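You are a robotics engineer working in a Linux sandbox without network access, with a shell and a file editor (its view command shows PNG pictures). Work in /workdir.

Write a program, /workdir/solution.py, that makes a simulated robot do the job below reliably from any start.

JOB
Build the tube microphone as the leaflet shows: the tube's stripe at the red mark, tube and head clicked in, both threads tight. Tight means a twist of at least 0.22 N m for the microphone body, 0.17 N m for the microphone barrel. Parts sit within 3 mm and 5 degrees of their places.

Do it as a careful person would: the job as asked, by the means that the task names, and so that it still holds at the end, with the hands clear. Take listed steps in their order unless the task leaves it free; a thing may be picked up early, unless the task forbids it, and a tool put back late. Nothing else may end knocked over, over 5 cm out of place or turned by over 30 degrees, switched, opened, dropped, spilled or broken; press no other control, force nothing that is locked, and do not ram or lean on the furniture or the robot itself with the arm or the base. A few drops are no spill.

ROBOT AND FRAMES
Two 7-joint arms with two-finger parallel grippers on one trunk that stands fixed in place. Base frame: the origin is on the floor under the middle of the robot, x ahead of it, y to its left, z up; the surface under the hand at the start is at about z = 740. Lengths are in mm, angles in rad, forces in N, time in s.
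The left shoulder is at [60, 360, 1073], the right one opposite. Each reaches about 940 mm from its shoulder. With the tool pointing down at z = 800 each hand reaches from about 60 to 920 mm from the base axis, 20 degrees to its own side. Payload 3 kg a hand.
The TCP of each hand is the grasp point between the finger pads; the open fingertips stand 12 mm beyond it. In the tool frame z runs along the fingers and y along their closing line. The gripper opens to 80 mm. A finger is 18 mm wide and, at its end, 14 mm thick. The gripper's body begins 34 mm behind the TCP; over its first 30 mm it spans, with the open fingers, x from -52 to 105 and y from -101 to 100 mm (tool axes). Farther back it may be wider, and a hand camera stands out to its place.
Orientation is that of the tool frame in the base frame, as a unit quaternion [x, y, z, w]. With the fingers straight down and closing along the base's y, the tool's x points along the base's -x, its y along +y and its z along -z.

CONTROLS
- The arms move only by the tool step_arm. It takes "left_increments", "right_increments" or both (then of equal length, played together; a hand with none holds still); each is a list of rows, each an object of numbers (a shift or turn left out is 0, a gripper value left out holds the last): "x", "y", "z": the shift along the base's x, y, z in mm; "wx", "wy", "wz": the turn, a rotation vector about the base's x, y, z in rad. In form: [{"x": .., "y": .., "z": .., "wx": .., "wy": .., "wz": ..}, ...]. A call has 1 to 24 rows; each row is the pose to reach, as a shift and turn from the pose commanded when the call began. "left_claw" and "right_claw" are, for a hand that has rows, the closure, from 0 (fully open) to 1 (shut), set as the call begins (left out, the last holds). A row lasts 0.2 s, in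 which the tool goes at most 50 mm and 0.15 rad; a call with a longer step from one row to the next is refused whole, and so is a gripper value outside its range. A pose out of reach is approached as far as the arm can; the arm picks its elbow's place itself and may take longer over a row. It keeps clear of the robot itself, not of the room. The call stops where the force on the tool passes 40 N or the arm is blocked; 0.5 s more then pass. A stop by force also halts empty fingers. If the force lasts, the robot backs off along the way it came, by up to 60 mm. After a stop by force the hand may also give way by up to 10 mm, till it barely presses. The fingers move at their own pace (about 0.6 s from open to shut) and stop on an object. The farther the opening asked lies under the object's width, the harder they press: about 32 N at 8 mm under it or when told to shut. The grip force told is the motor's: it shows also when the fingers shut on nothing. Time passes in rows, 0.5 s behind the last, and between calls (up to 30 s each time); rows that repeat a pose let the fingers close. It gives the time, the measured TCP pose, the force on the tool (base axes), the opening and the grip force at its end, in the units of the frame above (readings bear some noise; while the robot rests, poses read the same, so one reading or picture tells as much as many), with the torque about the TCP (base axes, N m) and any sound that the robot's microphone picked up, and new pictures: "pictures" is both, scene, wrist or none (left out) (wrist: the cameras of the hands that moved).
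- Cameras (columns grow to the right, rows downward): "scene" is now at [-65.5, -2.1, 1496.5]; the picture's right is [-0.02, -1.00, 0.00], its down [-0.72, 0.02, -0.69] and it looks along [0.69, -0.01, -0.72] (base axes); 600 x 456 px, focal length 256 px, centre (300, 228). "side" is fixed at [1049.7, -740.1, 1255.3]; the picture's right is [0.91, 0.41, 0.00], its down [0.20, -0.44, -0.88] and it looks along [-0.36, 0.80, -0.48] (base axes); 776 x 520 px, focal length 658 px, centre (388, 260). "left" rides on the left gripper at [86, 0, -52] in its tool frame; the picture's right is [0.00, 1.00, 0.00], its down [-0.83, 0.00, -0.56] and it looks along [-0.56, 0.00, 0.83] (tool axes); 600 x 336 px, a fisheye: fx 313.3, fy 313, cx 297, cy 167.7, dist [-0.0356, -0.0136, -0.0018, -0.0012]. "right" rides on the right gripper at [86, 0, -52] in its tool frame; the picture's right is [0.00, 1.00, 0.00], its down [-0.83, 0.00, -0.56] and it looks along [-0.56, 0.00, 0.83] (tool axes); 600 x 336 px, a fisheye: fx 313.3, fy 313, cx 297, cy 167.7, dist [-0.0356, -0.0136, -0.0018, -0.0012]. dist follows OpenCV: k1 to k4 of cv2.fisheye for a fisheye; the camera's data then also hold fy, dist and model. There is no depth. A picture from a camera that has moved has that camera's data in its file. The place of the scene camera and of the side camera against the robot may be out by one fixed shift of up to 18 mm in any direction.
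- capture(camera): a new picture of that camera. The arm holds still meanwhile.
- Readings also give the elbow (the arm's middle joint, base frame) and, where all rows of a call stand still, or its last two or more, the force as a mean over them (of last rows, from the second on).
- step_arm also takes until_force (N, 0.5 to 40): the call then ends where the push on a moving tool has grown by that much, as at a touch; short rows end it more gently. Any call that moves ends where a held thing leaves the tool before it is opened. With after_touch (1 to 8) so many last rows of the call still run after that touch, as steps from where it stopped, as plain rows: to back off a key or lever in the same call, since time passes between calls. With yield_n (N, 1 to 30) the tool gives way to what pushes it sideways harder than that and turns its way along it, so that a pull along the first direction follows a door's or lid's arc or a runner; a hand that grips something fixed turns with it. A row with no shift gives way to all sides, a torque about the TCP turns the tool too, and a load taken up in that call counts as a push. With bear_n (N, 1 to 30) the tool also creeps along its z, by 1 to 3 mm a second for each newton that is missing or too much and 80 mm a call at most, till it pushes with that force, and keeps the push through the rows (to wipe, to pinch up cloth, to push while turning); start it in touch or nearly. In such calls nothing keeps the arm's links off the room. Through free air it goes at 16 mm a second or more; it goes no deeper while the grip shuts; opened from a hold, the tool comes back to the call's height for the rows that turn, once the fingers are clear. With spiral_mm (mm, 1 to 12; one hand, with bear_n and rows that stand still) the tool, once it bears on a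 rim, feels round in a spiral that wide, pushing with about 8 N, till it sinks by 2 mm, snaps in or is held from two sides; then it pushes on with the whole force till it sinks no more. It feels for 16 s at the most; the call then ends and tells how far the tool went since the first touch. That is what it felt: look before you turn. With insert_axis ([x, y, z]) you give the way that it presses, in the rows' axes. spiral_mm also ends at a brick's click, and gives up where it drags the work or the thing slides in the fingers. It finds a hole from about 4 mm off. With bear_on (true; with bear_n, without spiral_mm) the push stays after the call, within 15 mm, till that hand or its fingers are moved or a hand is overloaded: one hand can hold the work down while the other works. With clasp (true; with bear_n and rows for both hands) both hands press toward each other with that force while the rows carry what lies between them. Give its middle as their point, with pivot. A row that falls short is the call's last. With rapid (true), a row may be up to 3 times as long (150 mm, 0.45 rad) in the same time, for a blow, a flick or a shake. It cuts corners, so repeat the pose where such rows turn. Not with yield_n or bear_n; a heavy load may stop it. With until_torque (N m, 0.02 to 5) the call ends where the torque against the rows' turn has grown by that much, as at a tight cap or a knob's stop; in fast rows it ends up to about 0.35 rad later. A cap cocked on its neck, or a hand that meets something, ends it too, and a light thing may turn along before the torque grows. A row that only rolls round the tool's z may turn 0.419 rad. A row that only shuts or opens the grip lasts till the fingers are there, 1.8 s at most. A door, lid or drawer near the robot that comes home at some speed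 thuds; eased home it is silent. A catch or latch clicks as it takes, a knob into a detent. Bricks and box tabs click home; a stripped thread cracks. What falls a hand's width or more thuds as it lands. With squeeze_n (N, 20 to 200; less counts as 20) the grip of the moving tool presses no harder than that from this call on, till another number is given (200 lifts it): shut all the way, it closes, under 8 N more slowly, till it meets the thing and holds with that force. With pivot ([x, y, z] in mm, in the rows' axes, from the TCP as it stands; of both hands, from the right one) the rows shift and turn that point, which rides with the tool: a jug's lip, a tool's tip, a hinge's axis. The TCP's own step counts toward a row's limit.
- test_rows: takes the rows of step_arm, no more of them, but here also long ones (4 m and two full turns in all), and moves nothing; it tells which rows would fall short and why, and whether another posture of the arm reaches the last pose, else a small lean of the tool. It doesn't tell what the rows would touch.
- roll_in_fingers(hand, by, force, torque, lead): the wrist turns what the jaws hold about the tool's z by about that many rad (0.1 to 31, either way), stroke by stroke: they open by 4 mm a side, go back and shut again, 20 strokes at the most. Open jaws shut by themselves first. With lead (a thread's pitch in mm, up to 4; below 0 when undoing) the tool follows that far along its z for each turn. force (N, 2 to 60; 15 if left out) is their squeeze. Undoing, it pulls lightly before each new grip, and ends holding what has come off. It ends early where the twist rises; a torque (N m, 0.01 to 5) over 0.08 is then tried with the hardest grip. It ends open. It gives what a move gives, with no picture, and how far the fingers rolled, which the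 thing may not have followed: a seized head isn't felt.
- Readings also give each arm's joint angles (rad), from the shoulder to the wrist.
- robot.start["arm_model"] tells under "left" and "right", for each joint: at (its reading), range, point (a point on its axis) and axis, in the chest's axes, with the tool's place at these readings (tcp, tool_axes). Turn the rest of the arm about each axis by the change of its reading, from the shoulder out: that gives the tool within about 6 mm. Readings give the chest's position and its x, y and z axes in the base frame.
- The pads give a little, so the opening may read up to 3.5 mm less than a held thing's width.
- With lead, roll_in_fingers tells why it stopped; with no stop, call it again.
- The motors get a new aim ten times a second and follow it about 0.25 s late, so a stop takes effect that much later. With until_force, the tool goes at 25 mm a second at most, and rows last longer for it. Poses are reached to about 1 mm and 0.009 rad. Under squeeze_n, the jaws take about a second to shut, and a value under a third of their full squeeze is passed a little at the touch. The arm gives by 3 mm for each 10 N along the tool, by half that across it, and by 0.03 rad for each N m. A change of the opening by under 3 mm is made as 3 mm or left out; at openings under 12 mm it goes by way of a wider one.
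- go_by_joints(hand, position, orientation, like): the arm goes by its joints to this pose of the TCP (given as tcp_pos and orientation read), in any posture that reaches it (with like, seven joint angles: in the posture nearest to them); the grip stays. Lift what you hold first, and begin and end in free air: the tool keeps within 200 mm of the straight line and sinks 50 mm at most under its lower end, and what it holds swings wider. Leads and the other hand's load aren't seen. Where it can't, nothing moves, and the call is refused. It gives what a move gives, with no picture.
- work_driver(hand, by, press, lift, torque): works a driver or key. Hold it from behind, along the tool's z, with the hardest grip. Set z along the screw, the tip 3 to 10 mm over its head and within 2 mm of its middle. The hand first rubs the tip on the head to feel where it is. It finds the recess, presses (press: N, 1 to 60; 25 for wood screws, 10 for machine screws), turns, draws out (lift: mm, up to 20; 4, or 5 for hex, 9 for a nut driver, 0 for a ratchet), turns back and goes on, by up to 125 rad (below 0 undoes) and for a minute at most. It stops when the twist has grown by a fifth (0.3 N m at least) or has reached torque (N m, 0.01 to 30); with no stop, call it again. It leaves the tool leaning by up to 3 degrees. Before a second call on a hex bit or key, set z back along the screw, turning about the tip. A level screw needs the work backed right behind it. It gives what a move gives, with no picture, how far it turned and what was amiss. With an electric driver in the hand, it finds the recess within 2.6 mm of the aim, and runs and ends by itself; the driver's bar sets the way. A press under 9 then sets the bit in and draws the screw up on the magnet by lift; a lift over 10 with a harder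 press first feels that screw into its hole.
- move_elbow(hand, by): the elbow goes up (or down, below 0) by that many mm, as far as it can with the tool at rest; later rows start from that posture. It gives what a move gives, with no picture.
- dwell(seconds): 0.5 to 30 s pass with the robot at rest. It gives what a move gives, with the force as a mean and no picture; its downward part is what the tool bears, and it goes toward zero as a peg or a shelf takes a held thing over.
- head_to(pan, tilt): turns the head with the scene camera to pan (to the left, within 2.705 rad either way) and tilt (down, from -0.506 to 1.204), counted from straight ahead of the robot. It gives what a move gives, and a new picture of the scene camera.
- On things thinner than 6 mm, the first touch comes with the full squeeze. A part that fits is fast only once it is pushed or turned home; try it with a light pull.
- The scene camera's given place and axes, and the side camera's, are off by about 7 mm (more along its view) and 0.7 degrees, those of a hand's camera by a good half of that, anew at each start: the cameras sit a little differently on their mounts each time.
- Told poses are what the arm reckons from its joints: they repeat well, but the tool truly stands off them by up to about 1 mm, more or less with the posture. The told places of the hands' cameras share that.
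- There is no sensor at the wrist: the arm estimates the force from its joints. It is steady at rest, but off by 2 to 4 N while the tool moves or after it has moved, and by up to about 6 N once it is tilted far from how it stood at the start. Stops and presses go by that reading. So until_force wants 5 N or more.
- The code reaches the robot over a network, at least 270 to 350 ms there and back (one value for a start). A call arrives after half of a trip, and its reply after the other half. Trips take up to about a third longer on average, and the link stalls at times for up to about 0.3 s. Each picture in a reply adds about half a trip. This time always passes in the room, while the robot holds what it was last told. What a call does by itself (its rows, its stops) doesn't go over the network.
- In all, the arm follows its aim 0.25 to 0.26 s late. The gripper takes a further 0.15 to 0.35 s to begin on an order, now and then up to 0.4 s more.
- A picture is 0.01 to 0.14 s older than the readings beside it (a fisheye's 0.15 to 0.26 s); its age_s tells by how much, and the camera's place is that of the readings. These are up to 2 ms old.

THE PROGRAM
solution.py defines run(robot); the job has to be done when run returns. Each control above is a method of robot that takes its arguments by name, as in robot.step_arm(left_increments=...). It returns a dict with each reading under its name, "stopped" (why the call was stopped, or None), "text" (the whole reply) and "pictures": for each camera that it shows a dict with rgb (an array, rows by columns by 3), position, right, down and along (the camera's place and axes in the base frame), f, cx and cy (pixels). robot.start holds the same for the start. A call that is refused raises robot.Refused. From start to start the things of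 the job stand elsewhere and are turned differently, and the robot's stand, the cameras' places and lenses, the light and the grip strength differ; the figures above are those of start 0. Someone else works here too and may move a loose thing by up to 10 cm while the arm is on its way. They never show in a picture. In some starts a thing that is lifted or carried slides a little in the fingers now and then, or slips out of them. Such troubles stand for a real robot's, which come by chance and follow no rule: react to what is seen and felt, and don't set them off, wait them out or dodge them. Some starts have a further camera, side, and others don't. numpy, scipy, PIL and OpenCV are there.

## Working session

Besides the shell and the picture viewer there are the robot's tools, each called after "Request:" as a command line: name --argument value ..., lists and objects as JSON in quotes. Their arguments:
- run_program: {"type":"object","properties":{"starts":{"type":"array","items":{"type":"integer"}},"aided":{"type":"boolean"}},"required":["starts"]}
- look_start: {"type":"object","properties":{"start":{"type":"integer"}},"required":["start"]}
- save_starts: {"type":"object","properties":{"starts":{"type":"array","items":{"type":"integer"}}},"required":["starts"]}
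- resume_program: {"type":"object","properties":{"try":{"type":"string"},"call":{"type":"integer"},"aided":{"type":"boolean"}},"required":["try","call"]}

Start 0 reads:
time_s: 0.0
left_tcp_pos: [605.2, 134.3, 1040.0]
left_orientation: [0.0, 1.0, 0.0, 0.0]
left_ft_force: [0.0, 0.0, 0.0]
left_moment: [0.0, 0.0, 0.0]
left_grip_width: 79.9
left_finger_force: 0.0
left_joint angles: [0.312, 0.154, 0.084, 1.955, -0.016, 1.033, 0.401]
left_elbow: [180.9, 314.0, 1372.9]
right_tcp_pos: [609.9, -329.4, 1090.8]
right_orientation: [0.0, 1.0, 0.0, 0.0]
right_ft_force: [0.0, 0.0, 0.0]
right_moment: [0.0, 0.0, 0.0]
right_grip_width: 79.9
right_finger_force: 0.1
right_joint angles: [0.042, -0.005, 0.014, 2.023, 0.0, 1.124, 0.054]
right_elbow: [140.9, -355.9, 1388.9]
chest position: [0.1, 0.0, 1072.9]
chest axes: [[1.0, -0.0002, 0.0], [0.0002, 1.0, 0.0], [0.0, 0.0, 1.0]]
head pan, tilt: [-0.021, 0.806]
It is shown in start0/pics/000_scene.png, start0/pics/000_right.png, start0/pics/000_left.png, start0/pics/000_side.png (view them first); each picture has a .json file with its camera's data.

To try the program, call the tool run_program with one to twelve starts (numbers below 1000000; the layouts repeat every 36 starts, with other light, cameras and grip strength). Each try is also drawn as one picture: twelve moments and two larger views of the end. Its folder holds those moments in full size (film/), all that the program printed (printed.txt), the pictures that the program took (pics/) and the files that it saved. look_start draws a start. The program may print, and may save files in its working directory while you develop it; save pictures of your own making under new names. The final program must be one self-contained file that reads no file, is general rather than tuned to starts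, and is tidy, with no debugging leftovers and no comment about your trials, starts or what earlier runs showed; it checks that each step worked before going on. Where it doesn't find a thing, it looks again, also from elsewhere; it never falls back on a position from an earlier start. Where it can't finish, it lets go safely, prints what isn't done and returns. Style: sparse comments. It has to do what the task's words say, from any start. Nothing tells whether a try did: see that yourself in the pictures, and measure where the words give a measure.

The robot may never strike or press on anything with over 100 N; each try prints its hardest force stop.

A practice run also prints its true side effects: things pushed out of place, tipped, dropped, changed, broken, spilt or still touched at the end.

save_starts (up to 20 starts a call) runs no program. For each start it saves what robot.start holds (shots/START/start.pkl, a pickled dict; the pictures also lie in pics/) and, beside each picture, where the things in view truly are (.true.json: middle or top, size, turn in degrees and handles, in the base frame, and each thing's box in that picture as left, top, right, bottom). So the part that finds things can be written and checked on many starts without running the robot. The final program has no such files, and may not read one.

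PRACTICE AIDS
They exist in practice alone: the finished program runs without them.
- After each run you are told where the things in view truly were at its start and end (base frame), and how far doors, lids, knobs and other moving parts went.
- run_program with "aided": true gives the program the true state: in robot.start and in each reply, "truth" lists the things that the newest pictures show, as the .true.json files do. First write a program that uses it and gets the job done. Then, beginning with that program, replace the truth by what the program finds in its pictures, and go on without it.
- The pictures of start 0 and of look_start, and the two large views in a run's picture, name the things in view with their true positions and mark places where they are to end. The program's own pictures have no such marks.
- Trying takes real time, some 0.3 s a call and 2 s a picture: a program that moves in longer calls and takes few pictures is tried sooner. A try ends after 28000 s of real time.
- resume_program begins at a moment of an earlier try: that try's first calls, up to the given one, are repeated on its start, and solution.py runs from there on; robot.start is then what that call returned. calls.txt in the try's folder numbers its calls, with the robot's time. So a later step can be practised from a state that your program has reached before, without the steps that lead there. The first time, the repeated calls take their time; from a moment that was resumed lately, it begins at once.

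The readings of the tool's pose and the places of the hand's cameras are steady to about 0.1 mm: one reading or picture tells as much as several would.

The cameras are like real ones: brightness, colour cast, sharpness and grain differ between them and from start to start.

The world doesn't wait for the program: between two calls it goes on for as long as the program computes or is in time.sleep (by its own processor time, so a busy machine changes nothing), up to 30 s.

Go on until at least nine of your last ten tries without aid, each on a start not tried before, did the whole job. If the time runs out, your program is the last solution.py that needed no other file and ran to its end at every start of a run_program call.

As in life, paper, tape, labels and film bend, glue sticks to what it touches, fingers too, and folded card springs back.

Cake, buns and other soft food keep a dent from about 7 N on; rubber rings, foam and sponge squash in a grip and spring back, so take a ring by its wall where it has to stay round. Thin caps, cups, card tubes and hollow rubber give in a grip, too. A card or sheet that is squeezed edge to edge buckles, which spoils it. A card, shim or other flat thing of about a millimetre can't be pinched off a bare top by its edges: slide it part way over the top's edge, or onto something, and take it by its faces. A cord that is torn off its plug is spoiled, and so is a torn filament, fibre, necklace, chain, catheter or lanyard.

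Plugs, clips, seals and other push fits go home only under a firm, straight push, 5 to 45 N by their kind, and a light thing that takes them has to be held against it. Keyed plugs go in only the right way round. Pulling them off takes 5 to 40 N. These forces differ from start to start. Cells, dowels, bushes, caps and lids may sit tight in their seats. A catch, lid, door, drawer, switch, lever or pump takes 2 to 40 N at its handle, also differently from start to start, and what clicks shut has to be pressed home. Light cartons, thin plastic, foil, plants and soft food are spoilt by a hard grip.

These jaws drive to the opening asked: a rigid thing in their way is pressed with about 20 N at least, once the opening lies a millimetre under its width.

```bash
cd /workdir; ls -laR . | head -50; cat start0/pics/*.json | head -150; nproc; free -g; python3 -V; pip list 2>/dev/null
```

```text
.:
total 16
drwxr-xr-x  4 agent agent 4096 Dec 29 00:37 .
drwxr-xr-x 22 root  root  4096 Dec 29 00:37 ..
drwxr-xr-x  2 agent agent 4096 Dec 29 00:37 pics
drwxr-xr-x  3 agent agent 4096 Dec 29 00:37 start0

./pics:
total 8
drwxr-xr-x 2 agent agent 4096 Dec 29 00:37 .
drwxr-xr-x 4 agent agent 4096 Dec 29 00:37 ..

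./start0:
total 12
drwxr-xr-x 3 agent agent 4096 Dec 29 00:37 .
drwxr-xr-x 4 agent agent 4096 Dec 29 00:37 ..
drwxr-xr-x 2 agent agent 4096 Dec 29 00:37 pics

./start0/pics:
total 1532
drwxr-xr-x 2 agent agent   4096 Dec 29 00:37 .
drwxr-xr-x 3 agent agent   4096 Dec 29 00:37 ..
-rw-r--r-- 1 agent agent    272 Jan  1  1970 000_left.json
-rw-r--r-- 1 agent agent 239624 Jan  1  1970 000_left.png
-rw-r--r-- 1 agent agent    272 Jan  1  1970 000_right.json
-rw-r--r-- 1 agent agent 283551 Jan  1  1970 000_right.png
-rw-r--r-- 1 agent agent    195 Jan  1  1970 000_scene.json
-rw-r--r-- 1 agent agent 390463 Jan  1  1970 000_scene.png
-rw-r--r-- 1 agent agent    196 Jan  1  1970 000_side.json
-rw-r--r-- 1 agent agent 620572 Jan  1  1970 000_side.png
{"position": [518.0, 134.6, 1091.4], "right": [-0.0011, 1.0, -0.002], "down": [0.8273, 0.0021, 0.5618], "along": [0.5618, -0.001, -0.8273], "f": 313.3, "cx": 297.0, "cy": 167.7, "fy": 313.0, "dist": [-0.0356, -0.0136, -0.0018, -0.0012], "model": "fisheye", "age_s": 0.206}{"position": [523.4, -329.5, 1142.1], "right": [-0.0025, 1.0, -0.0018], "down": [0.827, 0.003, 0.5623], "along": [0.5623, -0.0001, -0.827], "f": 313.3, "cx": 297.0, "cy": 167.7, "fy": 313.0, "dist": [-0.0356, -0.0136, -0.0018, -0.0012], "model": "fisheye", "age_s": 0.163}{"position": [-65.5, -2.1, 1496.5], "right": [-0.021, -0.9998, 0.0], "down": [-0.7212, 0.0151, -0.6926], "along": [0.6924, -0.0145, -0.7214], "f": 255.7, "cx": 300.0, "cy": 228.0, "age_s": 0.037}{"position": [1049.7, -740.1, 1255.3], "right": [0.9111, 0.4122, 0.0], "down": [0.1983, -0.4383, -0.8767], "along": [-0.3614, 0.7988, -0.481], "f": 657.5, "cx": 388.0, "cy": 260.0, "age_s": 0.056}2
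               total        used        free      shared  buff/cache   available
Mem:               3           0           3           0           0           3
Swap:              0           0           0
Python 3.13.15
```

View /workdir/start0/pics/000_scene.png

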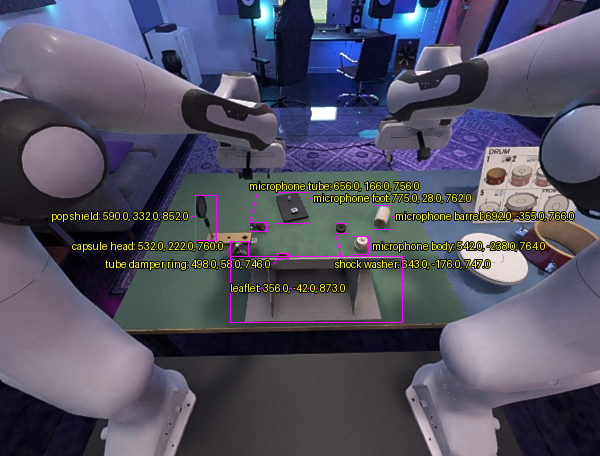

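View /workdir/start0/pics/000_right.png

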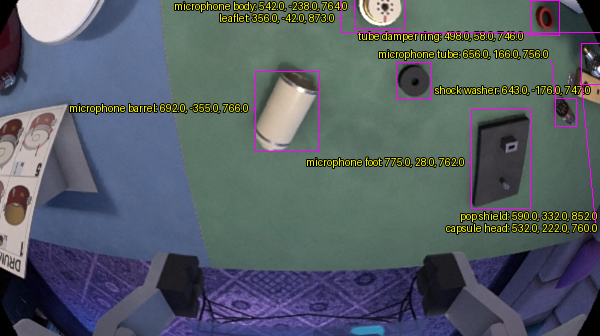

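View /workdir/start0/pics/000_left.png

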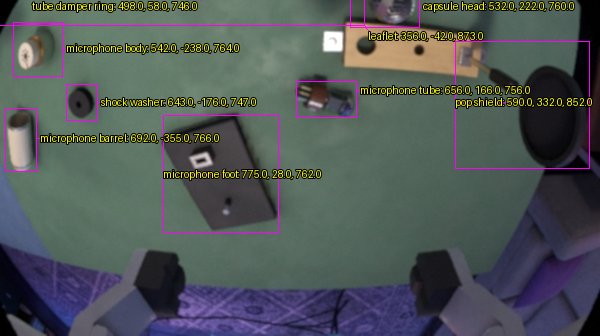

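View /workdir/start0/pics/000_side.png

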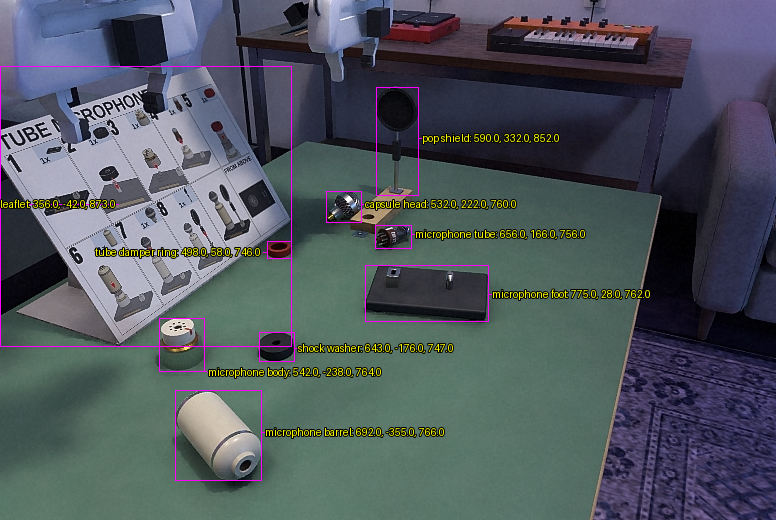

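Request:
save_starts --starts '[0,1,2,3,4,5,6,7,8,9,10,11,12,13,14,15,16,17,18,19]'

```text
shots/0: start.pkl, pics/000_scene.true.json, pics/000_right.true.json, pics/000_left.true.json, pics/000_side.true.json
shots/1: start.pkl, pics/000_scene.true.json, pics/000_right.true.json, pics/000_left.true.json, pics/000_side.true.json
shots/2: start.pkl, pics/000_scene.true.json, pics/000_right.true.json, pics/000_left.true.json, pics/000_side.true.json
shots/3: start.pkl, pics/000_scene.true.json, pics/000_right.true.json, pics/000_left.true.json, pics/000_side.true.json
shots/4: start.pkl, pics/000_scene.true.json, pics/000_right.true.json, pics/000_left.true.json, pics/000_side.true.json
shots/5: start.pkl, pics/000_scene.true.json, pics/000_right.true.json, pics/000_left.true.json, pics/000_side.true.json
shots/6: start.pkl, pics/000_scene.true.json, pics/000_right.true.json, pics/000_left.true.json, pics/000_side.true.json
shots/7: start.pkl, pics/000_scene.true.json, pics/000_right.true.json, pics/000_left.true.json, pics/000_side.true.json
shots/8: start.pkl, pics/000_scene.true.json, pics/000_right.true.json, pics/000_left.true.json, pics/000_side.true.json
shots/9: start.pkl, pics/000_scene.true.json, pics/000_right.true.json, pics/000_left.true.json, pics/000_side.true.json
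shots/10: start.pkl, pics/000_scene.true.json, pics/000_right.true.json, pics/000_left.true.json, pics/000_side.true.json
shots/11: start.pkl, pics/000_scene.true.json, pics/000_right.true.json, pics/000_left.true.json, pics/000_side.true.json
shots/12: start.pkl, pics/000_scene.true.json, pics/000_right.true.json, pics/000_left.true.json, pics/000_side.true.json
shots/13: start.pkl, pics/000_scene.true.json, pics/000_right.true.json, pics/000_left.true.json, pics/000_side.true.json
shots/14: start.pkl, pics/000_scene.true.json, pics/000_right.true.json, pics/000_left.true.json, pics/000_side.true.json
shots/15: start.pkl, pics/000_scene.true.json, pics/000_right.true.json, pics/000_left.true.json, pics/000_side.true.json
shots/16: start.pkl, pics/000_scene.true.json, pics/000_right.true.json, pics/000_left.true.json, pics/000_side.true.json
shots/17: start.pkl, pics/000_scene.true.json, pics/000_right.true.json, pics/000_left.true.json, pics/000_side.true.json
shots/18: start.pkl, pics/000_scene.true.json, pics/000_right.true.json, pics/000_left.true.json, pics/000_side.true.json
shots/19: start.pkl, pics/000_scene.true.json, pics/000_right.true.json, pics/000_left.true.json, pics/000_side.true.json
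```

Request:
look_start --start 1

```text
time_s: 0.0
left_tcp_pos: [612.9, 298.8, 1079.9]
left_orientation: [0.001, 1.0, 0.0, 0.0]
left_ft_force: [0.0, 0.0, 0.0]
left_moment: [0.0, 0.0, 0.0]
left_grip_width: 80.2
left_finger_force: 0.1
left_joint angles: [0.04, 0.019, 0.072, 2.021, -0.002, 1.101, 0.11]
left_elbow: [148.0, 351.0, 1387.0]
right_tcp_pos: [596.9, -320.8, 1070.1]
right_orientation: [0.0, 1.0, 0.0, 0.0]
right_ft_force: [0.0, 0.0, 0.0]
right_moment: [0.0, 0.0, 0.0]
right_grip_width: 80.2
right_finger_force: 0.0
right_joint angles: [0.047, -0.024, 0.026, 2.101, 0.0, 1.065, 0.073]
right_elbow: [134.0, -353.8, 1391.1]
chest position: [0.0, -0.0, 1073.2]
chest axes: [[1.0, -0.0002, 0.0], [0.0002, 1.0, 0.0], [0.0, 0.0, 1.0]]
head pan, tilt: [0.014, 0.782]
pictures: runs/002_start1/pics/000_scene.png, runs/002_start1/pics/000_right.png, runs/002_start1/pics/000_left.png, runs/002_start1/pics/000_side.png
```

```bash
cd /workdir; python3 -c "
import numpy, scipy, cv2, PIL; print(numpy.__version__, scipy.__version__, cv2.__version__, PIL.__version__)
from PIL import Image
im=Image.open('start0/pics/000_side.png').crop((0,60,310,350)).resize((1240,1160),Image.LANCZOS); im.save('/tmp/a.png')
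"; python3 -c "import matplotlib" ; python3 -c "import torch"; python3 -c "import sklearn"; which gcc g++ cc
```

```text
2.3.5 1.16.1 4.12.0 12.3.0Traceback (most recent call last):
  File "<string>", line 1, in <module>
    import matplotlib
ModuleNotFoundError: No module named 'matplotlib'
Traceback (most recent call last):
  File "<string>", line 1, in <module>
    import torch
ModuleNotFoundError: No module named 'torch'
Traceback (most recent call last):
  File "<string>", line 1, in <module>
    import sklearn
ModuleNotFoundError: No module named 'sklearn'
which: no gcc in (/usr/local/sbin:/usr/local/bin:/usr/sbin:/usr/bin:/sbin:/bin)
which: no g++ in (/usr/local/sbin:/usr/local/bin:/usr/sbin:/usr/bin:/sbin:/bin)
which: no cc in (/usr/local/sbin:/usr/local/bin:/usr/sbin:/usr/bin:/sbin:/bin)
```

View /tmp/a.png

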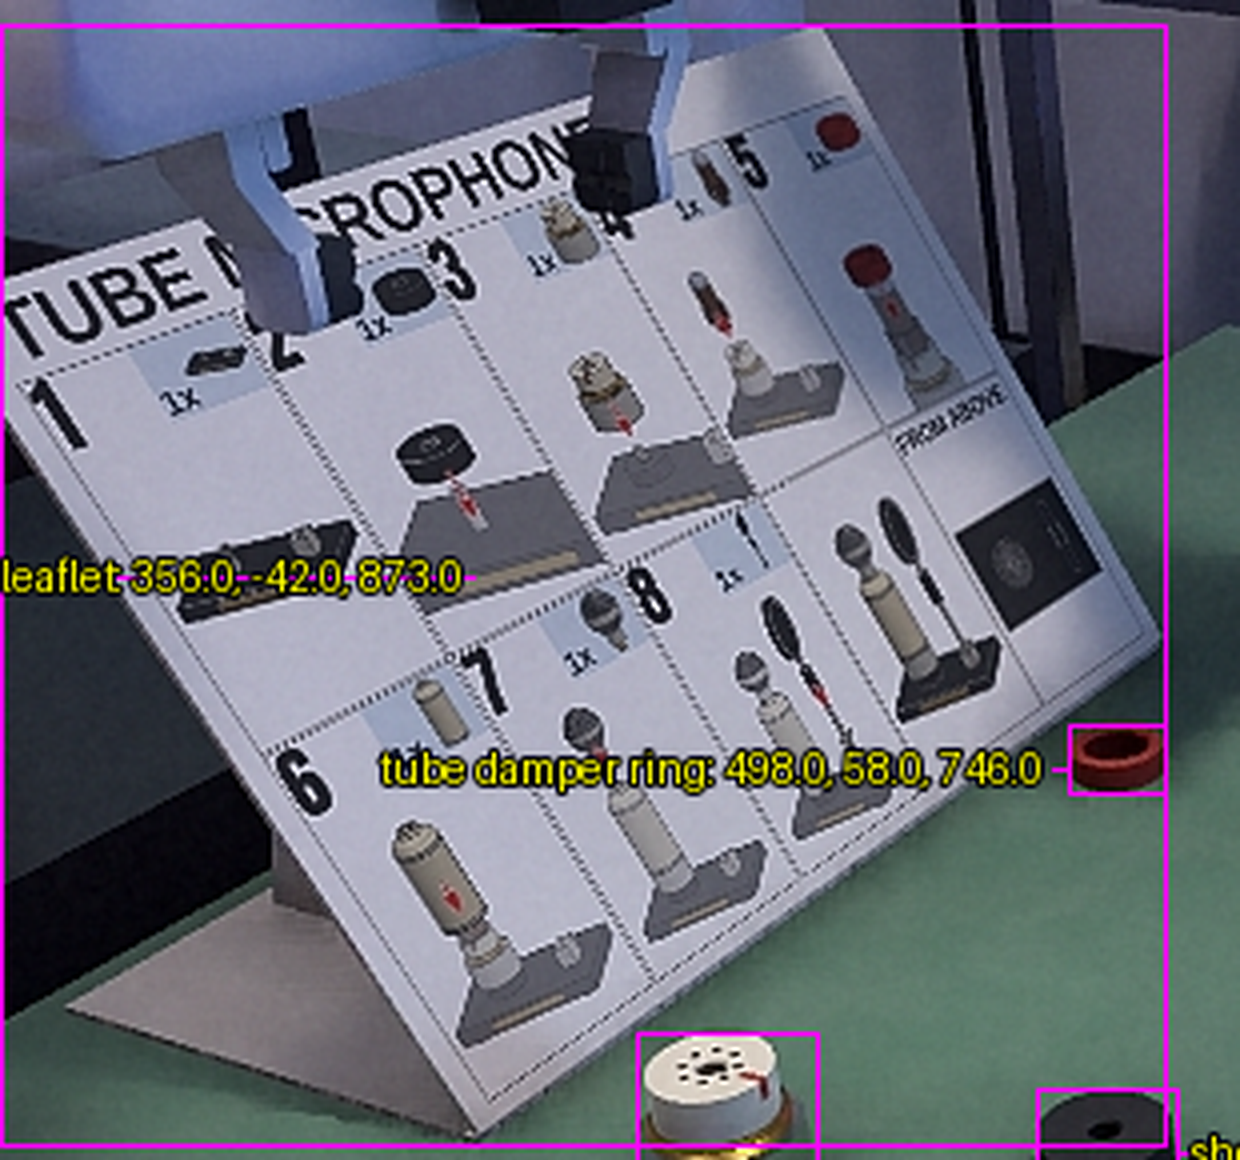

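```bash
cd /workdir; cat shots/0/pics/000_scene.true.json; echo; cat shots/0/pics/000_side.true.json; echo; python3 -c "
import pickle
d=pickle.load(open('shots/0/start.pkl','rb'))
for k,v in d.items():
    if k=='pictures':
        for c,p in v.items(): print(c,{a:(b if a!='rgb' else b.shape) for a,b in p.items()})
    else: print(k,':',v)
"; ls shots/0 shots/0/pics
```

```text
{"time_s": 0.0, "things": [{"name": "microphone foot", "centre": [775.0, 28.0, 762.0], "size": [170.0, 110.0, 45.0], "yaw": -165.0, "tilt": 0, "foot_top_z": [740.0, 785.0], "box": [275, 192, 309, 223]}, {"name": "shock washer", "centre": [643.0, -176.0, 747.0], "size": [42.0, 42.0, 14.0], "yaw": -14.0, "tilt": 0, "foot_top_z": [740.0, 754.0], "box": [335, 223, 347, 233]}, {"name": "tube damper ring", "centre": [498.0, 58.0, 746.0], "size": [38.0, 38.0, 12.0], "yaw": 52.0, "tilt": 0, "foot_top_z": [740.0, 752.0], "box": [277, 253, 288, 258]}, {"name": "pop shield", "centre": [590.0, 332.0, 852.0], "size": [18.0, 80.0, 220.0], "yaw": 90.0, "tilt": 0, "foot_top_z": [742.0, 962.0], "box": [195, 195, 216, 240]}, {"name": "microphone body", "centre": [542.0, -238.0, 764.0], "size": [52.0, 52.0, 48.0], "yaw": 93.0, "tilt": 0, "foot_top_z": [740.0, 788.0], "box": [353, 236, 368, 254]}, {"name": "microphone tube", "centre": [656.0, 166.0, 756.0], "size": [33.0, 33.0, 72.0], "yaw": -23.0, "tilt": 96, "foot_top_z": [732.0, 779.0], "box": [249, 222, 266, 231]}, {"name": "microphone barrel", "centre": [692.0, -355.0, 766.0], "size": [52.0, 52.0, 104.0], "yaw": 154.0, "tilt": 90, "foot_top_z": [740.0, 792.0], "box": [373, 205, 391, 229]}, {"name": "capsule head", "centre": [532.0, 222.0, 760.0], "size": [50.0, 50.0, 71.0], "yaw": -154.0, "tilt": 67, "foot_top_z": [718.0, 802.0], "box": [230, 241, 248, 256]},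 {"name": "leaflet", "centre": [356.0, -42.0, 873.0], "size": [420.0, 193.0, 265.0], "yaw": 90.0, "tilt": 0, "foot_top_z": [740.0, 1005.0], "box": [230, 256, 402, 322]}]}
{"time_s": 0.0, "things": [{"name": "microphone foot", "centre": [775.0, 28.0, 762.0], "size": [170.0, 110.0, 45.0], "yaw": -165.0, "tilt": 0, "foot_top_z": [740.0, 785.0], "box": [365, 265, 488, 321]}, {"name": "shock washer", "centre": [643.0, -176.0, 747.0], "size": [42.0, 42.0, 14.0], "yaw": -14.0, "tilt": 0, "foot_top_z": [740.0, 754.0], "box": [259, 332, 294, 361]}, {"name": "tube damper ring", "centre": [498.0, 58.0, 746.0], "size": [38.0, 38.0, 12.0], "yaw": 52.0, "tilt": 0, "foot_top_z": [740.0, 752.0], "box": [267, 241, 291, 258]}, {"name": "pop shield", "centre": [590.0, 332.0, 852.0], "size": [18.0, 80.0, 220.0], "yaw": 90.0, "tilt": 0, "foot_top_z": [742.0, 962.0], "box": [376, 87, 418, 195]}, {"name": "microphone body", "centre": [542.0, -238.0, 764.0], "size": [52.0, 52.0, 48.0], "yaw": 93.0, "tilt": 0, "foot_top_z": [740.0, 788.0], "box": [159, 318, 204, 371]}, {"name": "microphone tube", "centre": [656.0, 166.0, 756.0], "size": [33.0, 33.0, 72.0], "yaw": -23.0, "tilt": 96, "foot_top_z": [732.0, 779.0], "box": [375, 225, 411, 248]}, {"name": "microphone barrel", "centre": [692.0, -355.0, 766.0], "size": [52.0, 52.0, 104.0], "yaw": 154.0, "tilt": 90, "foot_top_z": [740.0, 792.0], "box": [175, 390, 261, 480]}, {"name": "capsule head", "centre": [532.0, 222.0, 760.0], "size": [50.0, 50.0, 71.0], "yaw": -154.0, "tilt": 67, "foot_top_z": [718.0, 802.0], "box": [326, 191, 361, 222]}, {"name": "leaflet", "centre": [356.0, -42.0, 873.0], "size": [420.0, 193.0, 265.0], "yaw": 90.0, "tilt": 0, "foot_top_z": [740.0, 1005.0], "box": [0, 66, 291, 346]}]}
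stopped : None
text : time_s: 0.0
left_tcp_pos: [605.2, 134.3, 1040.0]
left_orientation: [0.0, 1.0, 0.0, 0.0]
left_ft_force: [0.0, 0.0, 0.0]
left_moment: [0.0, 0.0, 0.0]
left_grip_width: 79.9
left_finger_force: 0.0
left_joint angles: [0.312, 0.154, 0.084, 1.955, -0.016, 1.033, 0.401]
left_elbow: [180.9, 314.0, 1372.9]
right_tcp_pos: [609.9, -329.4, 1090.8]
right_orientation: [0.0, 1.0, 0.0, 0.0]
right_ft_force: [0.0, 0.0, 0.0]
right_moment: [0.0, 0.0, 0.0]
right_grip_width: 79.9
right_finger_force: 0.1
right_joint angles: [0.042, -0.005, 0.014, 2.023, 0.0, 1.124, 0.054]
right_elbow: [140.9, -355.9, 1388.9]
chest position: [0.1, 0.0, 1072.9]
chest axes: [[1.0, -0.0002, 0.0], [0.0002, 1.0, 0.0], [0.0, 0.0, 1.0]]
head pan, tilt: [-0.021, 0.806]
time_s : 0.0
left_tcp_pos : [605.2, 134.3, 1040.0]
left_orientation : [0.0, 1.0, 0.0, 0.0]
left_ft_force : [0.0, 0.0, 0.0]
left_moment : [0.0, 0.0, 0.0]
left_grip_width : 79.9
left_finger_force : 0.0
left_joint angles : [0.312, 0.154, 0.084, 1.955, -0.016, 1.033, 0.401]
left_elbow : [180.9, 314.0, 1372.9]
right_tcp_pos : [609.9, -329.4, 1090.8]
right_orientation : [0.0, 1.0, 0.0, 0.0]
right_ft_force : [0.0, 0.0, 0.0]
right_moment : [0.0, 0.0, 0.0]
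right_grip_width : 79.9
right_finger_force : 0.1
right_joint angles : [0.042, -0.005, 0.014, 2.023, 0.0, 1.124, 0.054]
right_elbow : [140.9, -355.9, 1388.9]
chest position : [0.1, 0.0, 1072.9]
chest axes : [[1.0, -0.0002, 0.0], [0.0002, 1.0, 0.0], [0.0, 0.0, 1.0]]
head pan, tilt : [-0.021, 0.806]
scene {'position': array([ -65.5,   -2.1, 1496.5]), 'right': array([-0.021 , -0.9998,  0.    ]), 'down': array([-0.7212,  0.0151, -0.6926]), 'along': array([ 0.6924, -0.0145, -0.7214]), 'f': 255.7, 'cx': 300.0, 'cy': 228.0, 'age_s': 0.037, 'rgb': (456, 600, 3)}
right {'position': array([ 523.4, -329.5, 1142.1]), 'right': array([-0.0025,  1.    , -0.0018]), 'down': array([0.827 , 0.003 , 0.5623]), 'along': array([ 5.623e-01, -1.000e-04, -8.270e-01]), 'f': 313.3, 'cx': 297.0, 'cy': 167.7, 'fy': 313.0, 'dist': array([-0.0356, -0.0136, -0.0018, -0.0012]), 'model': 'fisheye', 'age_s': 0.163, 'rgb': (336, 600, 3)}
left {'position': array([ 518. ,  134.6, 1091.4]), 'right': array([-0.0011,  1.    , -0.002 ]), 'down': array([0.8273, 0.0021, 0.5618]), 'along': array([ 0.5618, -0.001 , -0.8273]), 'f': 313.3, 'cx': 297.0, 'cy': 167.7, 'fy': 313.0, 'dist': array([-0.0356, -0.0136, -0.0018, -0.0012]), 'model': 'fisheye', 'age_s': 0.206, 'rgb': (336, 600, 3)}
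side {'position': array([1049.7, -740.1, 1255.3]), 'right': array([0.9111, 0.4122, 0.    ]), 'down': array([ 0.1983, -0.4383, -0.8767]), 'along': array([-0.3614,  0.7988, -0.481 ]), 'f': 657.5, 'cx': 388.0, 'cy': 260.0, 'age_s': 0.056, 'rgb': (520, 776, 3)}
arm_model : {'left': {'at': [0.31224, 0.15394, 0.0836, 1.95442, -0.01484, 1.03393, 0.40212], 'range': [[-2.86234, 2.86234], [-1.72788, 1.72788], [-2.86234, 2.86234], [0.10472, 3.03687], [-2.86234, 2.86234], [-0.57596, 3.12414], [-3.64774, 2.07694]], 'point': [[60.0, 360.0, 0.0], [60.0, 360.0, 0.0], [106.1, 345.1, 312.3], [181.3, 313.6, 299.7], [524.2, 168.9, 174.2], [524.2, 168.9, 174.2], [605.2, 134.5, 67.2]], 'axis': [[0.0, 0.0, -1.0], [0.3072, 0.9516, 0.0], [-0.1458, 0.0471, -0.9882], [0.3847, 0.923, -0.0128], [-0.7906, 0.3366, 0.5115], [0.3917, 0.9201, 0.0], [0.0, 0.0001, 1.0]], 'slides': [False, False, False, False, False, False, False], 'tcp': [605.2, 134.5, -32.8], 'tool_axes': [[-1.0, 0.0005, 0.0], [0.0005, 1.0, -0.0001], [0.0, -0.0001, -1.0]]}, 'right': {'at': [0.04241, -0.00541, 0.01326, 2.02319, 0.00017, 1.12347, 0.0548], 'range': [[-2.86234, 2.86234], [-1.72788, 1.72788], [-2.86234, 2.86234], [0.10472, 3.03687], [-2.86234, 2.86234], [-0.57596, 3.12414], [-3.64774, 2.07694]], 'point': [[60.0, -360.0, 0.0], [60.0, -360.0, 0.0], [58.3, -360.1, 316.0], [140.7, -355.5, 316.4], [522.0, -334.2, 224.8], [522.0, -334.2, 224.8], [609.9, -329.3, 117.9]], 'axis': [[0.0, 0.0, 1.0], [-0.0424, 0.9991, 0.0], [-0.0054, -0.0002, 1.0], [-0.0557, 0.9985, -0.0001], [0.9003, 0.0502, -0.4323], [-0.0556, 0.9985, 0.0], [0.0003, 0.0, -1.0]], 'slides': [False, False, False, False, False, False, False], 'tcp': [609.9, -329.3, 17.9], 'tool_axes': [[-1.0, -0.0009, -0.0003], [-0.0009, 1.0, 0.0], [0.0003, 0.0, -1.0]]}}
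shots/0:
pics
start.pkl

shots/0/pics:
000_left.json
000_left.png
000_left.true.json
000_right.json
000_right.png
000_right.true.json
000_scene.json
000_scene.png
000_scene.true.json
000_side.json
000_side.png
000_side.true.json
```

Request:
save_starts --starts '[20,21,22,23,24,25,26,27,28,29,30,31,32,33,34,35]'

```text
shots/20: start.pkl, pics/000_scene.true.json, pics/000_right.true.json, pics/000_left.true.json, pics/000_side.true.json
shots/21: start.pkl, pics/000_scene.true.json, pics/000_right.true.json, pics/000_left.true.json, pics/000_side.true.json
shots/22: start.pkl, pics/000_scene.true.json, pics/000_right.true.json, pics/000_left.true.json, pics/000_side.true.json
shots/23: start.pkl, pics/000_scene.true.json, pics/000_right.true.json, pics/000_left.true.json, pics/000_side.true.json
shots/24: start.pkl, pics/000_scene.true.json, pics/000_right.true.json, pics/000_left.true.json, pics/000_side.true.json
shots/25: start.pkl, pics/000_scene.true.json, pics/000_right.true.json, pics/000_left.true.json, pics/000_side.true.json
shots/26: start.pkl, pics/000_scene.true.json, pics/000_right.true.json, pics/000_left.true.json, pics/000_side.true.json
shots/27: start.pkl, pics/000_scene.true.json, pics/000_right.true.json, pics/000_left.true.json, pics/000_side.true.json
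shots/28: start.pkl, pics/000_scene.true.json, pics/000_right.true.json, pics/000_left.true.json, pics/000_side.true.json
shots/29: start.pkl, pics/000_scene.true.json, pics/000_right.true.json, pics/000_left.true.json, pics/000_side.true.json
shots/30: start.pkl, pics/000_scene.true.json, pics/000_right.true.json, pics/000_left.true.json, pics/000_side.true.json
shots/31: start.pkl, pics/000_scene.true.json, pics/000_right.true.json, pics/000_left.true.json, pics/000_side.true.json
shots/32: start.pkl, pics/000_scene.true.json, pics/000_right.true.json, pics/000_left.true.json, pics/000_side.true.json
shots/33: start.pkl, pics/000_scene.true.json, pics/000_right.true.json, pics/000_left.true.json, pics/000_side.true.json
shots/34: start.pkl, pics/000_scene.true.json, pics/000_right.true.json, pics/000_left.true.json, pics/000_side.true.json
shots/35: start.pkl, pics/000_scene.true.json, pics/000_right.true.json, pics/000_left.true.json, pics/000_side.true.json
```

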